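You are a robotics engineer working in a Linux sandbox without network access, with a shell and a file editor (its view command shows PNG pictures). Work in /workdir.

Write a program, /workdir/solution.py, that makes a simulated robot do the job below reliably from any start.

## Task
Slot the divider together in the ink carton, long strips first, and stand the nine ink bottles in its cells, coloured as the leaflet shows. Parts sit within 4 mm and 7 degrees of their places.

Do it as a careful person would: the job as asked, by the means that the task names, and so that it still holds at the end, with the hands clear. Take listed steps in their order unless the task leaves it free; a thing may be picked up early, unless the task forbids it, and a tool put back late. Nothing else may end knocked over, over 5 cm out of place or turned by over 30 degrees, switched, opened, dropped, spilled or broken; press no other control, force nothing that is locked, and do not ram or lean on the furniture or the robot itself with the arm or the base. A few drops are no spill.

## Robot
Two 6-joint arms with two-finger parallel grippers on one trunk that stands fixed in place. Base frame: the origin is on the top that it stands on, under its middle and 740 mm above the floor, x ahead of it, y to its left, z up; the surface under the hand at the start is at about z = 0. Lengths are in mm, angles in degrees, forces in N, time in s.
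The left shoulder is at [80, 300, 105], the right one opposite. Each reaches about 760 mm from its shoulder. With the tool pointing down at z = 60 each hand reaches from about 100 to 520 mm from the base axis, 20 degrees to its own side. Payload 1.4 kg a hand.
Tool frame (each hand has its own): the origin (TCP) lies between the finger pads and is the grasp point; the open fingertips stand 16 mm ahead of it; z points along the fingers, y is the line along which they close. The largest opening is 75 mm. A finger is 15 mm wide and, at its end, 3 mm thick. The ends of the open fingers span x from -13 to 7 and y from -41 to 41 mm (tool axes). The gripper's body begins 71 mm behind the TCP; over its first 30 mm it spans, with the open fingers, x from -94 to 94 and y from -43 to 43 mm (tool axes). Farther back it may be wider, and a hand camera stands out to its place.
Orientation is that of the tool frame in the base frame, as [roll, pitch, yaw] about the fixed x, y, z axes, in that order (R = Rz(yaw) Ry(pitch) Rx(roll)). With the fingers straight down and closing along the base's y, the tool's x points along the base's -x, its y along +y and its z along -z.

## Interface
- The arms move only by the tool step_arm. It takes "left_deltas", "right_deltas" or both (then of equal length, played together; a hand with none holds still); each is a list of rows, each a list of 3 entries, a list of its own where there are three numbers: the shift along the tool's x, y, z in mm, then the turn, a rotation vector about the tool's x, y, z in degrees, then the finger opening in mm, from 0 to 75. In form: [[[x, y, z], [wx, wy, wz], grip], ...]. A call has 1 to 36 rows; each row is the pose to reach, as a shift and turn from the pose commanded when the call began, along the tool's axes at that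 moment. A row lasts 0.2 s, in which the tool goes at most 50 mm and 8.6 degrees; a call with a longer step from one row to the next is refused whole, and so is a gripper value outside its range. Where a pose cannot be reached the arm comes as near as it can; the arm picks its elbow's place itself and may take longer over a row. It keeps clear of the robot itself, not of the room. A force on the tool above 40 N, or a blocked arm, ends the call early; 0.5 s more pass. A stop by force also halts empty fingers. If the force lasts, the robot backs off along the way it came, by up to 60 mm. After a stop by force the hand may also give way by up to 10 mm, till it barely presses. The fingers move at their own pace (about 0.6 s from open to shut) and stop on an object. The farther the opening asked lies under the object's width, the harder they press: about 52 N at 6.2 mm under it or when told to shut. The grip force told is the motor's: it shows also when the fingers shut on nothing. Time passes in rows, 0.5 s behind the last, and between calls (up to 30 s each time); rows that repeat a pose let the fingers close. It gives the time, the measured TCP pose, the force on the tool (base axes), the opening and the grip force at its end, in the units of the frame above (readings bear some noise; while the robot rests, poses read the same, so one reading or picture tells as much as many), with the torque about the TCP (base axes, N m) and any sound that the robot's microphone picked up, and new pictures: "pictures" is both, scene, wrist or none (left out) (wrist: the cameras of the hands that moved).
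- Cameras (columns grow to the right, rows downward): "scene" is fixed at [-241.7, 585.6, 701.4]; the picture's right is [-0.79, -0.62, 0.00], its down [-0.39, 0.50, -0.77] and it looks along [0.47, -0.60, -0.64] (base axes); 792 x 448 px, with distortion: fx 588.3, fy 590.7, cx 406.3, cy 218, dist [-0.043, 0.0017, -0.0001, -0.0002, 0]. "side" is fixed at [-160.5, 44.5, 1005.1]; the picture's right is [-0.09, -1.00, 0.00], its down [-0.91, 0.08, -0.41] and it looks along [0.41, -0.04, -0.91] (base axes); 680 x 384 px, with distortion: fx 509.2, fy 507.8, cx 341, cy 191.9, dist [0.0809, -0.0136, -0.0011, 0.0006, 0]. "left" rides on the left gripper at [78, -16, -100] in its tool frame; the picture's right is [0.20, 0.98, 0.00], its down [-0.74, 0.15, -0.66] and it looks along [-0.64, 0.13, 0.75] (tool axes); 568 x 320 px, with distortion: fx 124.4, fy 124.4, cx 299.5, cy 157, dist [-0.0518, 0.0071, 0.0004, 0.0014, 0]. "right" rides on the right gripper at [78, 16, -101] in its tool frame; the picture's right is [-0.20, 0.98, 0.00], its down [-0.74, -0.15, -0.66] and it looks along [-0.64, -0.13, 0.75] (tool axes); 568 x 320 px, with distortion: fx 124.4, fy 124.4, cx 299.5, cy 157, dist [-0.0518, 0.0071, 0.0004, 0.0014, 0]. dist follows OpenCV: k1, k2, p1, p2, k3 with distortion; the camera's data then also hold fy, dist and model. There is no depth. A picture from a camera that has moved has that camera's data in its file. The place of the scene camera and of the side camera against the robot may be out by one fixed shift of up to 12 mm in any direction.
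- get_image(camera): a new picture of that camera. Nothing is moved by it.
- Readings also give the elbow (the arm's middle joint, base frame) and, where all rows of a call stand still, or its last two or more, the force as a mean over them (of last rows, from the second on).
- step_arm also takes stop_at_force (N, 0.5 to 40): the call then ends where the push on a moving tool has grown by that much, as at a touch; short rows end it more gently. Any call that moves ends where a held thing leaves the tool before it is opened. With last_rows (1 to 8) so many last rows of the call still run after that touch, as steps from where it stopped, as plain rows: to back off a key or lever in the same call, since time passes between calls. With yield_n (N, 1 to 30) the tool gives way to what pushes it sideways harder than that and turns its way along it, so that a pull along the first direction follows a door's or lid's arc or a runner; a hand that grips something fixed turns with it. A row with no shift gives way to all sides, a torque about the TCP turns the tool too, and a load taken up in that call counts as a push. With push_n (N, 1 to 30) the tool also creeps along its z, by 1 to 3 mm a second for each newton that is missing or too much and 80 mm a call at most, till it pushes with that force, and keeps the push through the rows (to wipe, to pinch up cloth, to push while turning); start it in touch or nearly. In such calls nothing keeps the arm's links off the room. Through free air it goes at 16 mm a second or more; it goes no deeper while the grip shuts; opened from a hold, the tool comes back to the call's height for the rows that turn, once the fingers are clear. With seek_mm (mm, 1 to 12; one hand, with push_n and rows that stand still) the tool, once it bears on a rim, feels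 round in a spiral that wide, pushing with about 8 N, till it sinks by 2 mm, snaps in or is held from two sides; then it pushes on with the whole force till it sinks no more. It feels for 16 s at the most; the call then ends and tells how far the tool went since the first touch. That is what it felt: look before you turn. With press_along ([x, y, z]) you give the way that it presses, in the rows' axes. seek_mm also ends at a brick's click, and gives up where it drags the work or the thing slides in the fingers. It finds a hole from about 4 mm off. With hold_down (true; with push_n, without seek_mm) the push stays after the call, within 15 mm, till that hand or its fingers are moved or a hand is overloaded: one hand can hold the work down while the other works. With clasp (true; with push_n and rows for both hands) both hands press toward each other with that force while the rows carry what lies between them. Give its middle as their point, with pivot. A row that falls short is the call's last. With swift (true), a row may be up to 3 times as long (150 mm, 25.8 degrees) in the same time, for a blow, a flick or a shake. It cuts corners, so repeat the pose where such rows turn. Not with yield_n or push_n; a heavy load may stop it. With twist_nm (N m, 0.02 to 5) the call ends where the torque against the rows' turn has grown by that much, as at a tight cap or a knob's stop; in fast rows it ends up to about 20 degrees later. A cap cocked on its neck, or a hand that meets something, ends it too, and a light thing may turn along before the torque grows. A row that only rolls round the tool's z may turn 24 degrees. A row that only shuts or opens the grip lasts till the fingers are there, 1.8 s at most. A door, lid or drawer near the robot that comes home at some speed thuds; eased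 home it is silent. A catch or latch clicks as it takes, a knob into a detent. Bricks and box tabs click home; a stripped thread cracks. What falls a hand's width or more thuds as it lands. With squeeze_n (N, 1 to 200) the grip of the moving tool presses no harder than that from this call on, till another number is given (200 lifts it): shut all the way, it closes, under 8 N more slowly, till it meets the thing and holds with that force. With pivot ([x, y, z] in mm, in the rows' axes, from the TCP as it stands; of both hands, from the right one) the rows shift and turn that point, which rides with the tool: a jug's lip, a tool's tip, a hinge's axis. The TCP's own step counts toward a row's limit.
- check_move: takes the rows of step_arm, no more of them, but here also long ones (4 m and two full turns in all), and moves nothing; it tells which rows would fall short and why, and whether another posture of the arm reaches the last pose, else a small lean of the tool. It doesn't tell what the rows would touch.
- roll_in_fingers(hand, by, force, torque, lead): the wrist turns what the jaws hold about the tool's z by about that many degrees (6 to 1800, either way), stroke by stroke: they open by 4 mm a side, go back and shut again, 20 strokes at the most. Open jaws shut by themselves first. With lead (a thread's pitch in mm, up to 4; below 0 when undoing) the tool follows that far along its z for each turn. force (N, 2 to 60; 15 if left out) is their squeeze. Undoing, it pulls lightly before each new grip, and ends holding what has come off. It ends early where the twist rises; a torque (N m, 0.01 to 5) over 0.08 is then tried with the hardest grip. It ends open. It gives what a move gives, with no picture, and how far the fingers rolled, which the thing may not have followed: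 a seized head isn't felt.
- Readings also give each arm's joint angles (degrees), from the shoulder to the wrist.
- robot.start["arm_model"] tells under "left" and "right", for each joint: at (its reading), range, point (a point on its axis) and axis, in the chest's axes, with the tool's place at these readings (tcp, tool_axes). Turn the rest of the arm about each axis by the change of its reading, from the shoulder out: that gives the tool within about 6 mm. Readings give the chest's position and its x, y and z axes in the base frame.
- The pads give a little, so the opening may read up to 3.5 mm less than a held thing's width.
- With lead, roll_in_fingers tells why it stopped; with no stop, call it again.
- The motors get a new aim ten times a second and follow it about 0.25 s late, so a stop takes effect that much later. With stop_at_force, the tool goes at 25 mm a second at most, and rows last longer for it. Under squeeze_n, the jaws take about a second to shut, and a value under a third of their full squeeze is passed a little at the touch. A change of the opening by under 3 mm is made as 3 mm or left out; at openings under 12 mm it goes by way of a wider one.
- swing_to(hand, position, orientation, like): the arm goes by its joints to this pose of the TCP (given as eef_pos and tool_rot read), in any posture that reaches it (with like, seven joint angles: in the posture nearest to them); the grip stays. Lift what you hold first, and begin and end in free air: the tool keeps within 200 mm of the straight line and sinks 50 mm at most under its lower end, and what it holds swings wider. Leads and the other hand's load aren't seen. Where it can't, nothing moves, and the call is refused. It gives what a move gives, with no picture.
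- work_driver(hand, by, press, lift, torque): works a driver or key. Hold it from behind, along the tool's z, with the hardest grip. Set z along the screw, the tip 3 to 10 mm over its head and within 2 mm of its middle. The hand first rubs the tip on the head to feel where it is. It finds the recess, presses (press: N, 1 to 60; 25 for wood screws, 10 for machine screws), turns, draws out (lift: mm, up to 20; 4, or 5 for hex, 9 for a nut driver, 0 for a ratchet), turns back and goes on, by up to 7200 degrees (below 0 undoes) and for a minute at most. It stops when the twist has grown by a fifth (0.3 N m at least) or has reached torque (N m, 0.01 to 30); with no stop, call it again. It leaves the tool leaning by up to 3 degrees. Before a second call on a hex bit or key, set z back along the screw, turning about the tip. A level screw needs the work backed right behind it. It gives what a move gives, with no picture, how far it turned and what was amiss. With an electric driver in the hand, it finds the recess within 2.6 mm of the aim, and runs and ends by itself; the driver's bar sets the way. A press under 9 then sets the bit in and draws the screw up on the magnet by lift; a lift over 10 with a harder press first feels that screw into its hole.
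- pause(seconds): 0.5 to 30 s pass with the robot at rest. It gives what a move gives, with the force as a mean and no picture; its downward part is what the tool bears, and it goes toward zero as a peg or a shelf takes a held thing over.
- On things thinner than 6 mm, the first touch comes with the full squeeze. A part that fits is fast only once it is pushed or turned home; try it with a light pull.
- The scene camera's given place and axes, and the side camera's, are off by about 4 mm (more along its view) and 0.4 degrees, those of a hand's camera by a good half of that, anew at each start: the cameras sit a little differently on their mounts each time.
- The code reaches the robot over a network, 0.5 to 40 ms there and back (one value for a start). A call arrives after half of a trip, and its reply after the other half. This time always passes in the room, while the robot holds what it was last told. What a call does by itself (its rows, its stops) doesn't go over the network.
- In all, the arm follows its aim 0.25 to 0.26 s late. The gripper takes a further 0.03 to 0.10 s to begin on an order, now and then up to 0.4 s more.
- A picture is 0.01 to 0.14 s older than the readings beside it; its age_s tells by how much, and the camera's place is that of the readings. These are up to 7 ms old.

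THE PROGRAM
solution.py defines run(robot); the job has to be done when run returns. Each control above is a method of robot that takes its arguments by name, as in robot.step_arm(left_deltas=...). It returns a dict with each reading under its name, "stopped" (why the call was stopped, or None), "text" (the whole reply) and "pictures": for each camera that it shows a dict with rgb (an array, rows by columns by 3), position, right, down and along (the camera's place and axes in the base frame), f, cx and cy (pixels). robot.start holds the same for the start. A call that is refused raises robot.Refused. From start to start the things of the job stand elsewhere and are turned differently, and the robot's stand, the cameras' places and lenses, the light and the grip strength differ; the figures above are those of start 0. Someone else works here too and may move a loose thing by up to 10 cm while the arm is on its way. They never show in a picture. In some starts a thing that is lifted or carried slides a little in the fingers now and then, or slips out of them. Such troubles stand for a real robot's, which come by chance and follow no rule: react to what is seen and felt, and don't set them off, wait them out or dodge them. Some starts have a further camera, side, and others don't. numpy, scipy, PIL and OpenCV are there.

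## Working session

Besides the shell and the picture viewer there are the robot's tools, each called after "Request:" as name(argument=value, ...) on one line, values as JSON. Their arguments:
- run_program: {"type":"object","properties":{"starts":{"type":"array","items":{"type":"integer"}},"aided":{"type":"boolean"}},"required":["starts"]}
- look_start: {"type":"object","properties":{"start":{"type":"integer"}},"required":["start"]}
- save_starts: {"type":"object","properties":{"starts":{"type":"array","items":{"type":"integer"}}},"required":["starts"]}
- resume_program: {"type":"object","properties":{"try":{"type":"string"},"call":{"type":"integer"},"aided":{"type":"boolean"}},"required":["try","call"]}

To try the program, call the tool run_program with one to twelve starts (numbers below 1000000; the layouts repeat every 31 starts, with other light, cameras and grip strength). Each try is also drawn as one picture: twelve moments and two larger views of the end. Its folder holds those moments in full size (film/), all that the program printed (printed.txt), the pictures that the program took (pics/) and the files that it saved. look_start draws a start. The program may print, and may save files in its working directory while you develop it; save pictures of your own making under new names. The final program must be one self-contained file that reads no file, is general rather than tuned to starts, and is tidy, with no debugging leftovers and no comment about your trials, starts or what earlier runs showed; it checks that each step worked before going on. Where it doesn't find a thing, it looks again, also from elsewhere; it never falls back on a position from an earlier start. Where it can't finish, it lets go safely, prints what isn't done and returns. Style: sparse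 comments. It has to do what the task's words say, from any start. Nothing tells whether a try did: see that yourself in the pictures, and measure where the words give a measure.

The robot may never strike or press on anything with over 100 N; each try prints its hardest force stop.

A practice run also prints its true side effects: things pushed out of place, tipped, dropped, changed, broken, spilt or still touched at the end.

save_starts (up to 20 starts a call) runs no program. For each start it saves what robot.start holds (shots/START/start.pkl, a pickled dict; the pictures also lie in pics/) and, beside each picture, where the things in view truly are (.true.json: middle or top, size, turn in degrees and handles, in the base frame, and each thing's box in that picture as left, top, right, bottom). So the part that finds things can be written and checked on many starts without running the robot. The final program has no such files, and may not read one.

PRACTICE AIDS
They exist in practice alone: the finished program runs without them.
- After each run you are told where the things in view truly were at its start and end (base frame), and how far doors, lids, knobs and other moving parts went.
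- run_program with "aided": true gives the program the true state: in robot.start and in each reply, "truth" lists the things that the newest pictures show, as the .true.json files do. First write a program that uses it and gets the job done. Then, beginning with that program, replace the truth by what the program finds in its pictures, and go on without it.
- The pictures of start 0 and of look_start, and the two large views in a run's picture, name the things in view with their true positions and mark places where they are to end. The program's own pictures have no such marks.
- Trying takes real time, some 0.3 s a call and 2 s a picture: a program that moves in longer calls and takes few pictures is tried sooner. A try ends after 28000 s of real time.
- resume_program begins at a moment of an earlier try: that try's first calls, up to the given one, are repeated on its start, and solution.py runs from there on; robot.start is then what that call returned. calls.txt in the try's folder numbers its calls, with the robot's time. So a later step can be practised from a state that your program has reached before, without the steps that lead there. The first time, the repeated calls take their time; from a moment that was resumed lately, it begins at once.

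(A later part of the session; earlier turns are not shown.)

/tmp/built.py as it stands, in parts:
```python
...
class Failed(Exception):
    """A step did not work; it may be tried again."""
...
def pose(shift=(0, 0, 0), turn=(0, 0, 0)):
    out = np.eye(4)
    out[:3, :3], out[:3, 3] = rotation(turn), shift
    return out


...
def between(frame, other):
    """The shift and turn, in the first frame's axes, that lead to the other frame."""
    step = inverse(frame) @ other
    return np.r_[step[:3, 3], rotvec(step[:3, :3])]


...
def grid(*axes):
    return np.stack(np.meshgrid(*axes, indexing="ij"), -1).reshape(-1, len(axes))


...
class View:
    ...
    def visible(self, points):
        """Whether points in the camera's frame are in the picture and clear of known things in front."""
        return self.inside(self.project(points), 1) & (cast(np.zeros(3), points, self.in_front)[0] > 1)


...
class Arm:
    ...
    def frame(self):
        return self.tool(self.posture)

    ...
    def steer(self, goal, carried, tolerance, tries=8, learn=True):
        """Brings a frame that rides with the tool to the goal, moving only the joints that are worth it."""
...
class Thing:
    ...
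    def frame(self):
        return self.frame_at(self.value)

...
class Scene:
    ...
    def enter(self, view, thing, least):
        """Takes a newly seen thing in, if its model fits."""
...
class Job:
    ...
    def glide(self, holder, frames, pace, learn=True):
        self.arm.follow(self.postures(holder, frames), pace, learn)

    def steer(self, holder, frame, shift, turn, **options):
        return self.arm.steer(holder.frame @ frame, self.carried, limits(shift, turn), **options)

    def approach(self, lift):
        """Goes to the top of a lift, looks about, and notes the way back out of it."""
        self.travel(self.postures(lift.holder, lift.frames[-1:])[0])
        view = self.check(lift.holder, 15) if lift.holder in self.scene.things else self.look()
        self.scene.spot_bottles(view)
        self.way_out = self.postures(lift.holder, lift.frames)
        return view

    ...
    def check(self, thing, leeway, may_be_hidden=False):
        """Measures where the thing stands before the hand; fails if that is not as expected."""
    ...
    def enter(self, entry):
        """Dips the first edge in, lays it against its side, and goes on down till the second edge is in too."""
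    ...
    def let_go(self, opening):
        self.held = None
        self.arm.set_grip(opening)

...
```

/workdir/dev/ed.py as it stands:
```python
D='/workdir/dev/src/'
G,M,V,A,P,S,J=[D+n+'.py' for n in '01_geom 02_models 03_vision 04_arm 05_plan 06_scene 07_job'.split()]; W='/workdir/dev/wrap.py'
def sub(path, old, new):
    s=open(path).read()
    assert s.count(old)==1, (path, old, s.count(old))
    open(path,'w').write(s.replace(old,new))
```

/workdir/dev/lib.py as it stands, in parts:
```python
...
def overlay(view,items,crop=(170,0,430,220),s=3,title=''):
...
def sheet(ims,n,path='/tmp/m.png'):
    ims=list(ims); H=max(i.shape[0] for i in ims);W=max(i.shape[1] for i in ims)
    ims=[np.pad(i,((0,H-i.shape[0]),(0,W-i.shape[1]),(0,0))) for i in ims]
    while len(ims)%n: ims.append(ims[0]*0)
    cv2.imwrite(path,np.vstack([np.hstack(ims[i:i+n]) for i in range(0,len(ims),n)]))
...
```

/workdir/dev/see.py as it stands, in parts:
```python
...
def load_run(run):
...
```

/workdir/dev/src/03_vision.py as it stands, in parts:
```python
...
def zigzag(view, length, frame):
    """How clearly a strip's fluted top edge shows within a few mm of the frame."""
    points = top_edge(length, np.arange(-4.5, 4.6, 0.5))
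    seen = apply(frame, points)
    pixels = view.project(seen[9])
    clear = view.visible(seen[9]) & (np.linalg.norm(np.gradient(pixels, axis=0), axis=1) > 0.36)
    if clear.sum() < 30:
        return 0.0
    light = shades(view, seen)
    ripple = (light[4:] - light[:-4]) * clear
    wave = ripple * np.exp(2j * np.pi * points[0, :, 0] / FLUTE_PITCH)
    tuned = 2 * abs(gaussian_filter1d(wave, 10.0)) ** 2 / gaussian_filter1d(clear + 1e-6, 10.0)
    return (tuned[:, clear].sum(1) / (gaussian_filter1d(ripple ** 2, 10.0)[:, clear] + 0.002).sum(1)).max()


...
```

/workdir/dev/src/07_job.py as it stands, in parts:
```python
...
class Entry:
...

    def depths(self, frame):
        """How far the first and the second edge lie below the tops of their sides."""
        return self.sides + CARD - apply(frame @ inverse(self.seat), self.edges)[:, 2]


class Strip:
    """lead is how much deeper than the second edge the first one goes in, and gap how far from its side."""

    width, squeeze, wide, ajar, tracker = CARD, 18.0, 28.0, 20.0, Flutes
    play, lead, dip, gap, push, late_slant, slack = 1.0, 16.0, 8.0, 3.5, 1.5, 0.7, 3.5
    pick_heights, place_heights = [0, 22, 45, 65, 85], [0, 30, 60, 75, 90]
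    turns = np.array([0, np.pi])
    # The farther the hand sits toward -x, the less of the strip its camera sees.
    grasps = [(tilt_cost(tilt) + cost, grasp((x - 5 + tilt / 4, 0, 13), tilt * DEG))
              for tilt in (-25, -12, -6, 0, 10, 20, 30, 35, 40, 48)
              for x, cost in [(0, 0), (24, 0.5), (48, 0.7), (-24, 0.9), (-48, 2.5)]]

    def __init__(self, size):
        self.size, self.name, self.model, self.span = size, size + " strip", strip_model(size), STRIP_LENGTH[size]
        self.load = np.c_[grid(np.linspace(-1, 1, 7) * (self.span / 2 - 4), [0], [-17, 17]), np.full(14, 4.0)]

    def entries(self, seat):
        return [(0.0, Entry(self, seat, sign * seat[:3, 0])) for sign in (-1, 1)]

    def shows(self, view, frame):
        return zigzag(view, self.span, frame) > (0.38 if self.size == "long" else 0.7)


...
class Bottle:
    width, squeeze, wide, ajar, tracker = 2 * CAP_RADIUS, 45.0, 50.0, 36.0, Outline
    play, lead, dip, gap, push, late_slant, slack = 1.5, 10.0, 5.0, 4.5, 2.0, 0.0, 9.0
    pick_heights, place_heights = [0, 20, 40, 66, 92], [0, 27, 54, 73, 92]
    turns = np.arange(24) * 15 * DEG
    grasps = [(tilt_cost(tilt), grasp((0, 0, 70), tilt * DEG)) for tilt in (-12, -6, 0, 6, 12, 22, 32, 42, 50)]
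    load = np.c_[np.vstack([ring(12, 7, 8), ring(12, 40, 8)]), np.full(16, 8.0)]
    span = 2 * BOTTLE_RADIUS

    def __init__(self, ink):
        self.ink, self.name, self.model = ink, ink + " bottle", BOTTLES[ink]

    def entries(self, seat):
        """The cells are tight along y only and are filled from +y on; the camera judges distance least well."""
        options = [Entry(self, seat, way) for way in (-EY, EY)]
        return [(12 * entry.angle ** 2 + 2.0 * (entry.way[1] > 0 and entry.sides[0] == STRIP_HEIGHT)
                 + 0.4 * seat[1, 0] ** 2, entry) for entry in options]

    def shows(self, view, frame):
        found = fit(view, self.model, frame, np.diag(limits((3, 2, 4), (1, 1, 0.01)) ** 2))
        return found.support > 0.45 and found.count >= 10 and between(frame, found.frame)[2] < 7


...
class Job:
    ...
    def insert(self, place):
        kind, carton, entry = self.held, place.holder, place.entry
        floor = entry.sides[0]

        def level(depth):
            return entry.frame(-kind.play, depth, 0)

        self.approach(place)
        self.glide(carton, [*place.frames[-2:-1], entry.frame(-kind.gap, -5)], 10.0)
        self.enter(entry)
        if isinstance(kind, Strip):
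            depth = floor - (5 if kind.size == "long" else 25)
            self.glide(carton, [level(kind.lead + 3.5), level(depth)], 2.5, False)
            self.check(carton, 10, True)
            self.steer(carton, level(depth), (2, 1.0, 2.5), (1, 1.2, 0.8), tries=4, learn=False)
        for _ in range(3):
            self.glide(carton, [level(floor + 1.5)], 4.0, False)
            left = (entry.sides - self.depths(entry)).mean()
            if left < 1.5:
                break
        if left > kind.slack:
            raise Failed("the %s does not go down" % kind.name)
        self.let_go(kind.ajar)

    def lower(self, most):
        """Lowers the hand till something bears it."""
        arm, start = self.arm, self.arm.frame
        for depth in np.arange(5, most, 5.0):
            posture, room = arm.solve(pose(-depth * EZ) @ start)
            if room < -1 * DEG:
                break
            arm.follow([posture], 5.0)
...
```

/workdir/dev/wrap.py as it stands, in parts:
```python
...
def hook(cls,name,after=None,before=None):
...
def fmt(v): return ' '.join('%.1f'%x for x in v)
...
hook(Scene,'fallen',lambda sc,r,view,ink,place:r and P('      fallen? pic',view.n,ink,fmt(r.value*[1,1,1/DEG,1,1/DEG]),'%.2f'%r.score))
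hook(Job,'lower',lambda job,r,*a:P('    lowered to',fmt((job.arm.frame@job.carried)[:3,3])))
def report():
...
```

```bash
cd /workdir/dev; cat > /tmp/e6.py <<'EOF'
from ed import *
sub(J,'''        kind, carton, entry = self.held, place.holder, place.entry
        floor = entry.sides[0]

        def level(depth):
            return entry.frame(-kind.play, depth, 0)

        self.approach(place)
        self.glide(carton, [*place.frames[-2:-1], entry.frame(-kind.gap, -5)], 10.0)
        self.enter(entry)
        if isinstance(kind, Strip):
            depth = floor - (5 if kind.size == "long" else 25)
            self.glide(carton, [level(kind.lead + 3.5), level(depth)], 2.5, False)
            self.check(carton, 10, True)
            self.steer(carton, level(depth), (2, 1.0, 2.5), (1, 1.2, 0.8), tries=4, learn=False)
        for _ in range(3):
            self.glide(carton, [level(floor + 1.5)], 4.0, False)
            left = (entry.sides - self.depths(entry)).mean()
            if left < 1.5:
                break
        if left > kind.slack:
            raise Failed("the %s does not go down" % kind.name)
        self.let_go(kind.ajar)
''','''        kind, carton, entry = self.held, place.holder, place.entry
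        self.approach(place)
        self.glide(carton, [*place.frames[-2:-1], entry.frame(-kind.gap, -5)], 10.0)
        self.enter(entry)
        self.glide(carton, [entry.frame(-kind.play, kind.lead + 3.5, 0), entry.raised(kind.hover)], 3.0, False)
        for _ in range(3):
            off = self.settle(entry)
            if np.linalg.norm(off[:2] / kind.leeway) < 1:
                break
        if off[2] > kind.slack:
            raise Failed("the %s does not go down" % kind.name)
        self.let_go(kind.ajar)

    def settle(self, entry):
        """Lines the part up over its seat and sets it down; tells how far off the seat it ends."""
        kind, carton = self.held, self.scene.carton
        if self.offset(entry)[2] < kind.hover / 2:
            self.glide(carton, [entry.raised(kind.hover)], 3.0, False)
        self.check(carton, 10, True)
        self.steer(carton, entry.raised(kind.hover), *kind.fine, tries=4, learn=False)
        for _ in range(3):
            self.glide(carton, [entry.raised(-1.5)], 4.0, False)
            self.check(carton, 20, True)
            if self.offset(entry)[2] < 1.5:
                break
        return self.offset(entry)

    def offset(self, entry):
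        return between(self.scene.carton.frame @ entry.seat, self.arm.frame @ self.carried)[:3]
''')
sub(J,'''    def depths(self, frame):
        """How far the first''','''    def raised(self, height):
        return pose(height * EZ) @ self.seat

    def depths(self, frame):
        """How far the first''')
sub(J,'''        self.load = np.c_[grid(np.linspace''','''        self.hover, self.leeway = (5.0, np.array([9.0, 1.8])) if size == "long" else (25.0, np.inf)
        self.load = np.c_[grid(np.linspace''')
sub(J,'''    turns = np.array([0, np.pi])
''','''    fine, turns = ((2, 1.0, 2.5), (1, 1.2, 0.8)), np.array([0, np.pi])
''')
sub(J,'''    turns = np.arange(24) * 15 * DEG
''','''    fine, hover, leeway = ((0.9, 0.9, 2.0), (1.5, 1.5, 10)), 4.0, 1.7
    turns = np.arange(24) * 15 * DEG
''')
sub(V,'''    clear = view.visible(seen[9]) & (''','''    clear = view.visible(seen[9] * 0.99) & (''')
sub(W,"hook(Job,'lower'","hook(Job,'settle',lambda job,r,*a:P('    settled',fmt(r)))\nhook(Job,'lower'")
EOF
PYTHONPATH=.:$PYTHONPATH python /tmp/e6.py; awk '/DROP/{c++} c' ../runs/025_start222/trace.txt | grep -E "PLAN|NOTE|DROP|SURVEY|TRUE|fallen|green out" | cut -c1-210 | head -50
```

```text
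 566 DROP in 3.6 s
 571 NOTE FORCED: the held thing left the tool
 601       fallen? pic 98 green 559.5 -514.5 -32.4 20.0 0.0 0.84
 689 SURVEY [ 438.05 -242.43  -79.4 ] [387.41 -57.74 -95.5 ] [ 565.76 -279.36] [('bgrgygrgb', 1.9)] g2(250,-30)0.88 g2(617,-575)0.85 b2(235,-331)0.92 y2(375,-410)0.87 r2(356,-568)0.93 g2(563,-511,LYING -32)0.84
 689 TRUE fallen g(533.0 -528.0 19.0)t92
 715       fallen? pic 107 green 560.1 -507.7 -29.6 20.0 0.0 0.85
 728       fallen? pic 108 green 560.3 -508.5 -30.8 20.0 0.0 0.85
 730       fallen? pic 108 green 560.3 -509.4 -31.2 20.0 0.0 0.85
 751       fallen? pic 109 green 562.7 -510.5 -31.6 20.0 0.0 0.81
 771 NOTE the green bottle is not in its seat
 848 PLAN green call 309 right cost 7.0 tilt 108 x -8 pick 15 place -0 ASIDE [ 240.  -590.     0.8   20.     0. ] Fallen [ 563.2 -511.1   -0.6   19.3    0. ]
 869   pic 110 green out 7.0 sup 0.90 n 52 surp 5 at 562.9 -510.9 -31.4 19.3 -0.0 | rel -100.2 -4.5 3.6 -0.3 -6.5 16.2
 879       fallen? pic 110 green 562.3 -512.1 -31.6 20.0 0.0 0.88
 883       fallen? pic 110 green 562.5 -511.0 -30.0 20.0 0.0 0.87
 895 NOTE the green has moved
 919 PLAN green call 317 right cost 1.1 tilt 22 x -2 pick 60 place 105 way [-0. -1. -0.] angle 14 Thing [249.5 -29.4  -0. ]
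 928   pic 112 green out 1.1 sup 0.84 n 43 surp 1 at 249.1 -29.0 -1.0 | rel 2.3 1.8 85.4 -0.2 0.1 60.8
 934   pic 113 green out 0.4 sup 0.72 n 39 surp 1 at 248.8 -29.0 -1.0 | rel -2.7 -2.7 17.5 -0.5 0.5 59.9
 937   pic 114 green out 0.7 sup 0.71 n 40 surp 2 at 248.5 -28.7 -1.1 | rel -1.4 1.3 1.7 0.1 -0.1 60.6
 965       fallen? pic 116 green 565.4 -509.0 -32.0 20.0 0.0 0.85
 968       fallen? pic 116 green 565.6 -509.4 -31.2 20.0 0.0 0.85
1008 PLAN yellow call 350 right cost 1.2 tilt 22 x -2 pick -15 place 90 way [-0. -1. -0.] angle 14 Thing [ 375.1 -409.5   -0.1]
1018       fallen? pic 122 green 563.7 -511.3 -31.2 20.0 0.0 0.81
1042       fallen? pic 126 green 564.8 -508.4 -29.2 20.0 0.0 0.84
1082 PLAN green call 381 right cost 3.8 tilt 50 x -5 pick -30 place 90 way [-0. -1. -0.] angle 14 Thing [ 617.8 -573.6    0. ]
1092 NOTE the green is no longer there
1123       fallen? pic 133 green 562.2 -509.6 -30.0 20.0 0.0 0.83
1126       fallen? pic 133 green 561.3 -512.2 -34.8 20.0 0.0 0.81
1133       fallen? pic 134 green 563.5 -510.1 -31.6 20.0 0.0 0.80
1189 SURVEY [ 438.19 -241.54  -79.32] [387.25 -56.98 -95.38] [ 565.76 -279.36] [('bgrgygrgb', 1.9)] b2(236,-330)0.92 r2(357,-568)0.93 g2(567,-513,LYING -31)0.84 g2(617,-573)0.85
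1189 TRUE fallen g(533.0 -528.0 19.0)t92
1244 PLAN green call 400 right cost 10.4 tilt 108 x -8 pick 15 place 0 ASIDE [ 250.  -580.     0.9   20.     0. ] Fallen [ 566.6 -513.3   -0.5   18.3   -0. ]
1262 NOTE the green has moved
1299 PLAN green call 402 right cost 9.1 tilt 108 x -8 pick 15 place 0 ASIDE [ 250.  -580.     0.9   20.     0. ] Fallen [ 565.7 -512.8   -0.5   18.4   -0. ]
1321       fallen? pic 142 green 590.7 -524.4 -27.6 20.0 0.0 0.81
1322 NOTE the green is no longer there
1324 PLAN green call 404 right cost 4.4 tilt 50 x -5 pick -30 place 90 way [-0. -1. -0.] angle 14 Thing [ 617.2 -573.3    0. ]
1330 NOTE the green has moved
1334 PLAN green call 406 right cost 6.1 tilt 50 x -5 pick -30 place 90 way [-0. -1. -0.] angle 14 Thing [ 642.7 -592.5    0. ]
1339 NOTE the green is no longer there
1365       fallen? pic 145 green 562.2 -510.5 -33.2 20.0 0.0 0.83
1419 SURVEY [ 437.86 -240.75  -79.28] [386.78 -56.29 -95.33] [ 565.76 -279.36] [('bgrgygrgb', 1.9)] b2(235,-330)0.92 r2(357,-567)0.93 g2(564,-511,LYING -33)0.83 g2(617,-572)0.84
1419 TRUE fallen g(533.0 -528.0 19.0)t92
1464 PLAN green call 425 right cost 8.6 tilt 108 x -8 pick 15 place -0 ASIDE [220.    0.   -3.4  20.    0. ] Fallen [ 563.6 -510.6   -0.6   19.5    0. ]
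1479   pic 153 green out 7.9 sup 0.93 n 51 surp 3 at 564.0 -510.5 -32.0 19.5 -0.2 | rel -98.6 -8.2 3.1 1.0 -6.3 15.8
1482       fallen? pic 153 green 563.1 -509.3 -30.0 20.0 0.0 0.85
1483       fallen? pic 153 green 563.1 -509.0 -28.4 20.0 0.0 0.86
1489 NOTE the green has moved
1498 PLAN green call 431 right cost 8.4 tilt 50 x -5 pick -15 place 90 way [-0. -1. -0.] angle 14 Thing [ 617.1 -572.1    0. ]
1504 NOTE the green is no longer there
```

```bash
cd /workdir/dev; awk '$1>=1299 && $1<=1340 || $1>=1464' ../runs/025_start222/trace.txt | cut -c1-190 | head -40; cat > /tmp/t12.py <<'EOF'
from see import *
views,fits=load_run('025_start222'); ims=[]
for n in (110,111,132,142,143,144):
    v=views[n]; ims.append(overlay(v,[],(150,10,450,230),1.7,str(n)))
sheet(ims,3)
EOF
PYTHONPATH=.:$PYTHONPATH python /tmp/t12.py
```

```text
1299 PLAN green call 402 right cost 9.1 tilt 108 x -8 pick 15 place 0 ASIDE [ 250.  -580.     0.9   20.     0. ] Fallen [ 565.7 -512.8   -0.5   18.4   -0. ]
1313       go#403 rows 2 err 2.0 0.3 2.9 | 0.1 -0.4 0.2 -0.6 0.0 0.1 F 0.1 -0.7 2.6
1321       fallen? pic 142 green 590.7 -524.4 -27.6 20.0 0.0 0.81
1322 NOTE the green is no longer there
1324 PLAN green call 404 right cost 4.4 tilt 50 x -5 pick -30 place 90 way [-0. -1. -0.] angle 14 Thing [ 617.2 -573.3    0. ]
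1329       go#405 rows 10 err -2.5 2.4 -1.9 | 0.1 -1.5 2.9 -1.2 0.0 -0.3 F -11.7 6.3 -3.2
1330 NOTE the green has moved
1334 PLAN green call 406 right cost 6.1 tilt 50 x -5 pick -30 place 90 way [-0. -1. -0.] angle 14 Thing [ 642.7 -592.5    0. ]
1337       go#407 rows 11 err 1.0 -5.7 8.8 | -0.3 0.5 -1.9 -0.0 0.4 0.2 F 1.6 -0.4 3.6
1339 NOTE the green is no longer there
1464 PLAN green call 425 right cost 8.6 tilt 108 x -8 pick 15 place -0 ASIDE [220.    0.   -3.4  20.    0. ] Fallen [ 563.6 -510.6   -0.6   19.5    0. ]
1479       go#426 rows 14 err -0.9 -5.9 -0.2 | -0.6 0.6 -1.0 0.4 0.2 0.2 F -8.7 4.6 -3.1
1479   pic 153 green out 7.9 sup 0.93 n 51 surp 3 at 564.0 -510.5 -32.0 19.5 -0.2 | rel -98.6 -8.2 3.1 1.0 -6.3 15.8
1482       fallen? pic 153 green 563.1 -509.3 -30.0 20.0 0.0 0.85
1483       fallen? pic 153 green 563.1 -509.0 -28.4 20.0 0.0 0.86
1488       go#428 rows 8 err -4.6 0.9 0.3 | -0.1 -1.3 2.2 -0.6 0.1 -0.4 F 7.5 -5.8 0.8
1489 NOTE the green has moved
1490       go#430 rows 5 err -3.3 1.6 -6.6 | -0.0 0.3 0.8 0.1 -0.0 -0.1 F -8.6 5.2 -4.3
1491       go#431 rows 7 err -1.4 2.4 -3.4 | 0.1 0.5 -0.2 0.7 -0.2 0.2 F -0.7 0.8 -3.6
1498 PLAN green call 431 right cost 8.4 tilt 50 x -5 pick -15 place 90 way [-0. -1. -0.] angle 14 Thing [ 617.1 -572.1    0. ]
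1501       go#432 rows 11 err -2.2 -2.5 4.4 | -0.3 -0.8 0.6 -0.3 0.1 -0.4 F -7.6 5.5 -2.7
1504 NOTE the green is no longer there
1506       go#434 rows 17 err -2.3 0.5 0.4 | -0.2 -0.2 -0.0 0.5 -0.2 -0.2 F 0.7 -4.2 2.6
1506 WORST long 2: 1.3 mm 0 deg short 2: 1.3 mm 0 deg bottle 9: 312.7 mm 92 deg
1506 END
```

View /tmp/m.png

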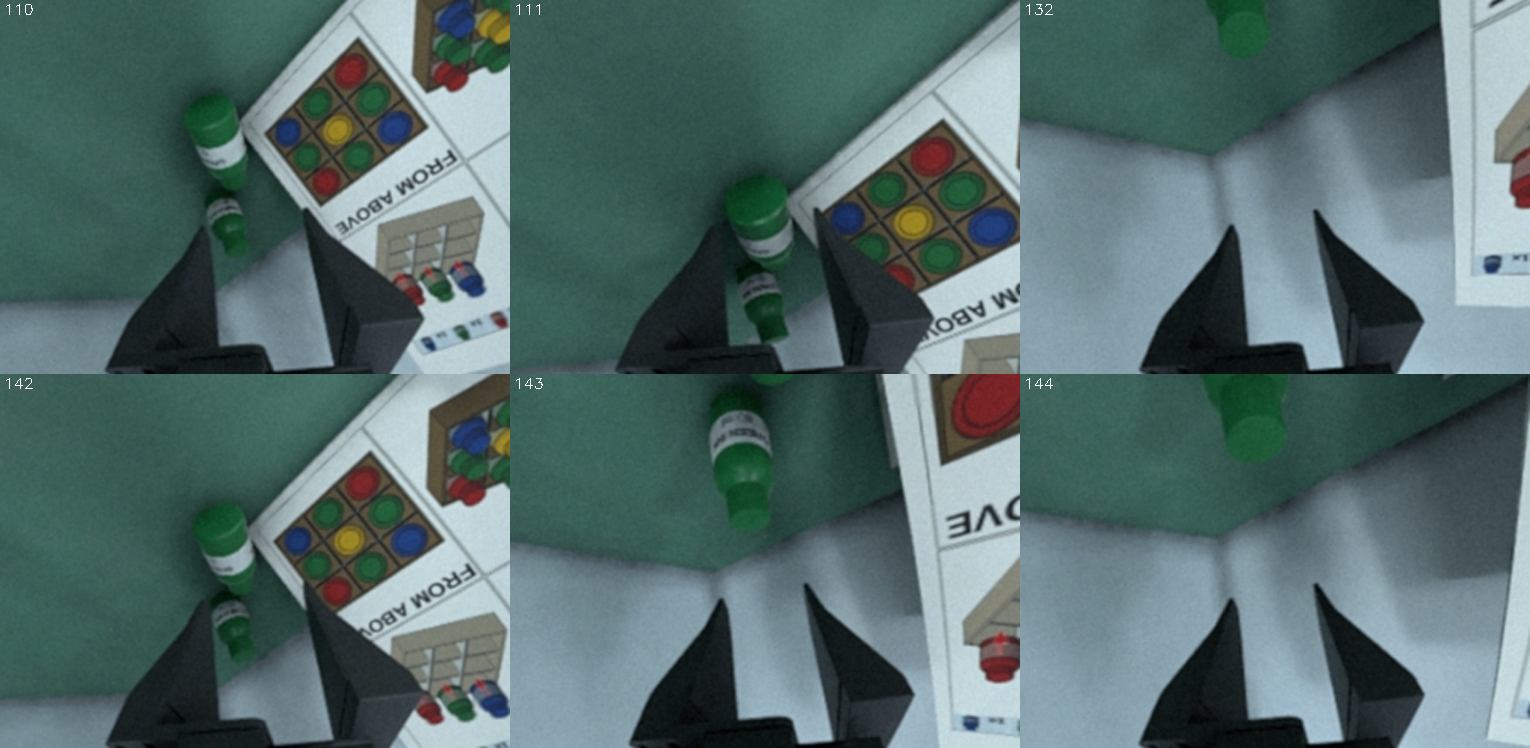

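```bash
cd /workdir/dev; wc -l src/*; cat src/01_geom.py src/02_models.py
```

```text
  132 src/01_geom.py
  130 src/02_models.py
  362 src/03_vision.py
  186 src/04_arm.py
  109 src/05_plan.py
  353 src/06_scene.py
  621 src/07_job.py
 1893 total
"""Builds the divider in the ink carton and stands the nine bottles in it as the leaflet shows.

The fixed cameras give rough places. Every grasp and every insertion is then steered by fitting
models of the parts to the hand camera's picture. Units are mm and radians.
"""
import contextlib
import functools
import itertools
from collections import Counter, namedtuple

import cv2
import numpy as np
from scipy.ndimage import distance_transform_edt, gaussian_filter1d, maximum_filter
from scipy.spatial import ConvexHull
from scipy.spatial.transform import Rotation

DEG = np.pi / 180
EX, EY, EZ = np.eye(3)

CARTON = np.array([163.0, 145.0, 50.0])
CARD = 4.0
CELL_PITCH = np.array([53.0, 47.0])
STRIP_LENGTH = {"long": 153.0, "short": 135.0}
STRIP_HEIGHT, FLUTE_PITCH = 42.0, 7.7
STAND = np.array([100.0, 170.0, 22.0])
STAND_SLOTS = [("long", -66.0), ("long", -22.0), ("short", 22.0), ("short", 66.0)]
SLOT_FLOOR = 12.0
BOTTLE_RADIUS, BOTTLE_HEIGHT, CAP_RADIUS = 20.0, 79.0, 14.0
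LABEL = (17.5, 40.5)
SHEET = np.array([420.0, 297.0])
SHEET_LEAN = 27 * DEG
INKS = ("red", "green", "blue", "yellow")


class Failed(Exception):
    """A step did not work; it may be tried again."""


class Stuck(Exception):
    """The job cannot be finished."""


# ---------------------------------------------------------------- geometry

def rotation(vector):
    return cv2.Rodrigues(np.asarray(vector, float))[0]


def rotvec(matrix):
    return Rotation.from_matrix(matrix).as_rotvec()


def pose(shift=(0, 0, 0), turn=(0, 0, 0)):
    out = np.eye(4)
    out[:3, :3], out[:3, 3] = rotation(turn), shift
    return out


def on_table(x, y, yaw=0.0):
    return pose((x, y, 0), (0, 0, yaw))


def nudged(frame, twist):
    return frame @ pose(twist[:3], twist[3:])


def between(frame, other):
    """The shift and turn, in the first frame's axes, that lead to the other frame."""
    step = inverse(frame) @ other
    return np.r_[step[:3, 3], rotvec(step[:3, :3])]


def inverse(frame):
    out = np.eye(4)
    out[:3, :3] = frame[:3, :3].T
    out[:3, 3] = -frame[:3, :3].T @ frame[:3, 3]
    return out


def limits(shift, turn):
    return np.r_[np.broadcast_to(shift, 3), np.broadcast_to(turn, 3) * DEG]


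def apply(frame, points):
    return np.asarray(points) @ frame[:3, :3].T + frame[:3, 3]


def unit(vectors):
    return vectors / np.maximum(np.linalg.norm(vectors, axis=-1, keepdims=True), 1e-9)


def wrapped(angle, period=2 * np.pi):
    return (angle + period / 2) % period - period / 2


def grid(*axes):
    return np.stack(np.meshgrid(*axes, indexing="ij"), -1).reshape(-1, len(axes))


# A convex solid is a set of planes (n, d) with n.p + d <= 0 inside.
Solid = namedtuple("Solid", "planes hue")


def hull(points, hue="pale"):
    planes = ConvexHull(np.asarray(points, float)).equations
    return Solid(planes[np.unique(planes.round(5), axis=0, return_index=True)[1]], hue)


def box(low, high, hue="card"):
    normals = np.vstack([np.eye(3), -np.eye(3)])
    return Solid(np.c_[normals, np.r_[-np.asarray(high, float), low]], hue)


def placed(solids, frame, grow=0.0):
    back = inverse(frame)
    return [Solid(s.planes @ back - [0, 0, 0, grow], s.hue) for s in solids]


def cast(eye, rays, solids):
    """First hit of each ray: its length in rays, the solid (-1 for none) and that solid's face."""
    shape, rays = rays.shape[:-1], rays.reshape(-1, 3)
    length, which, face = np.full(len(rays), np.inf), np.full(len(rays), -1), np.full(len(rays), -1)
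    for i, solid in enumerate(solids):
        slope = rays @ solid.planes[:, :3].T
        slope[slope == 0] = 1e-12
        cross = -(solid.planes[:, :3] @ eye + solid.planes[:, 3]) / slope
        entries = np.where(slope < 0, cross, -np.inf)
        enter = entries.max(1)
        hit = (enter < np.where(slope > 0, cross, np.inf).min(1)) & (enter > 0) & (enter < length)
        length[hit], which[hit], face[hit] = enter[hit], i, entries.argmax(1)[hit]
    return length.reshape(shape), which.reshape(shape), face.reshape(shape)


# ---------------------------------------------------------------- models of the things

OUTLINE, BRINK, FLUTES, STRIPE = range(4)
FINGER_LINES = [((7.7, 1.2, 13), (7.7, 5.8, -12)), ((7.7, 7.6, -18), (7.7, 18.9, -45)), ((-60, 3.3, -40), (-8, 0, 13))]
Edges = namedtuple("Edges", "points tangents spans kinds owners")


class Model:
    """Solids, and the lines on them that show in a picture."""

    def __init__(self):
        self.solids, self.lines = [], []

    def add_box(self, low, high, hue="card", axes=(), frame=np.eye(4), trim=3.0):
        low, high = np.array(low, float), np.array(high, float)
        self.solids += placed([box(low, high, hue)], frame)
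        for axis in axes:
            for corner in itertools.product(*[(low[k],) if k == axis else (low[k], high[k]) for k in range(3)]):
                end = np.array(corner)
                end[axis] = high[axis]
                self.add_line(apply(frame, corner), apply(frame, end), OUTLINE, trim)

    def add_line(self, start, end, kind, trim):
        length = np.linalg.norm(end - start)
        trim = min(trim, length / 2)
        count = int((length - 2 * trim) / 4.5) + 1
        for along in np.linspace(trim, length - trim, count):
            tangent = (end - start) / length
            self.lines.append((start + along * tangent, tangent, trim, kind, len(self.solids) - 1))

    def add_strip(self, size, frame):
        half = np.array([STRIP_LENGTH[size], CARD, STRIP_HEIGHT]) / 2
        if size == "long":
            self.add_box(-half, half, "card", (0, 2), frame, trim=6.0)
        else:
            self.add_box(-half, half - 0.2 * EZ, "pale", (0, 2), frame, trim=6.0)
            self.add_box(half * [-1, -1, 1] - 0.2 * EZ, half, "card", (), frame)
        self.add_line(apply(frame, half * [-1, 0, 1]), apply(frame, half * [1, 0, 1]), FLUTES, 10.0)

    def edges(self, eye):
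        return Edges(*map(np.array, zip(*self.lines)))


def carton_model(strips=()):
    """The carton with the given (size, frame) strips in it; x is its long way."""
    model = Model()
    x, y, z = CARTON * [0.5, 0.5, 1]
    for turn, (reach, width) in enumerate([(x, y), (y, x)] * 2):
        side = pose(turn=turn * 90 * DEG * EZ)
        model.add_box((reach - CARD, -width, 0), (reach, width, z), axes=(1,), frame=side, trim=5.0)
        model.add_line(*apply(side, [(reach - CARD - 0.3, s * (width - CARD), z) for s in (-1, 1)]), BRINK, 5.0)
    model.add_box((1 - x, 1 - y, 0), (x - 1, y - 1, CARD))
    for line in CELL_PITCH[1] * np.array([-0.5, 0.5]):
        model.add_line(np.array([8 - x, line, CARD + 0.9]), np.array([x - 8, line, CARD + 0.9]), STRIPE, 5.0)
    model.solids += [solid for size, frame in strips for solid in placed(strip_model(size).solids, frame)]
    return model


def slot_frame(slot):
    return pose((0, STAND_SLOTS[slot][1], SLOT_FLOOR + STRIP_HEIGHT / 2))


def stand_model(slots):
    model = Model()
    model.add_box(STAND * [-0.5, -0.5, 0], STAND * [0.5, 0.5, 1], axes=(0, 1))
    for slot in slots:
        model.add_strip(STAND_SLOTS[slot][0], slot_frame(slot))
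    return model


def strip_model(size):
    model = Model()
    model.add_strip(size, np.eye(4))
    return model


def ring(radius, z, count=16):
    angles = np.arange(count) * 2 * np.pi / count
    return np.c_[radius * np.cos(angles), radius * np.sin(angles), np.full(count, z)]


class BottleModel:
    """An ink bottle; its origin is the middle of its foot."""

    SHOULDER = [(20.0, 44.0), (19.3, 49.5), (17.3, 55.0), (14.0, 60.0)]
    # Rims as (radius, height, solid, half the arc in degrees), sides as (radius, height, slope, solid).
    RIMS = [(19.7, 0.5, 0, 75), (19.85, LABEL[0], 1, 66), (19.85, LABEL[1], 1, 75), (13.2, BOTTLE_HEIGHT, 3, 180)]
    SIDES = ([(20.0, z, 0.0, 0) for z in (3, 7, 11, 15)] + [(13.5, z, 0.0, 3) for z in (65, 69, 73, 77)]
             + [(19.9, 42.5, 0.0, 2), (19.7, 46.5, 0.12, 2), (19.2, 49.5, 0.24, 2), (18.4, 52, 0.36, 2)])

    def __init__(self, ink):
        r = BOTTLE_RADIUS
        self.solids = [hull(np.vstack([ring(*step) for step in steps]), hue) for steps, hue in [
            ([(r, 0), (r, LABEL[0])], ink),
            ([(r, LABEL[0]), (r, LABEL[1])], "pale"),
            ([(r, LABEL[1])] + self.SHOULDER, ink),
            ([(CAP_RADIUS, 60), (CAP_RADIUS, BOTTLE_HEIGHT)], ink)]]

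    def edges(self, eye):
        lines = []
        facing = np.arctan2(eye[1], eye[0])
        for radius, z, owner, reach in self.RIMS:
            for a in facing + np.linspace(-reach, reach, 15) * DEG + np.pi * (eye[2] < z < 1):
                out = np.array([np.cos(a), np.sin(a), 0])
                lines.append((radius * out + z * EZ, np.cross(EZ, out), 1.5, OUTLINE, owner))
        for radius, z, slope, owner in self.SIDES:
            cosine = (radius - slope * (eye[2] - z)) / max(np.hypot(eye[0], eye[1]), 1.0)
            if abs(cosine) < 0.9:
                for a in facing + np.array([-1, 1]) * np.arccos(cosine):
                    out = np.array([np.cos(a), np.sin(a), 0])
                    lines.append((radius * out + z * EZ, unit(EZ - slope * out), 1.5, OUTLINE, owner))
        return Edges(*map(np.array, zip(*lines)))


def hand_solids(opening):
    """Fingers and gripper body in the tool frame."""
    finger = np.array([(x, y, z) for x, z, thick in [(7, 16, 3), (-5, 16, 3), (7, -55, 24), (7, -70, 24),
                                                      (-90, -55, 24), (-90, -70, 24)] for y in (0, thick)], float)
    fingers = [hull((finger + [0, opening / 2, 0]) * [1, side, 1]) for side in (-1, 1)]
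    return fingers + [box((-95, -43, -90), (8, 43, -64), "pale")]


def finger_model(opening):
    """The fingers' outlines as the hand's own camera sees them, in the tool frame."""
    model = Model()
    for side in (-1, 1):
        for line in FINGER_LINES:
            model.add_line(*((np.array(line) + [0, opening / 2, 0]) * [1, side, 1])[::-side], BRINK, 2.0)
    return model
```

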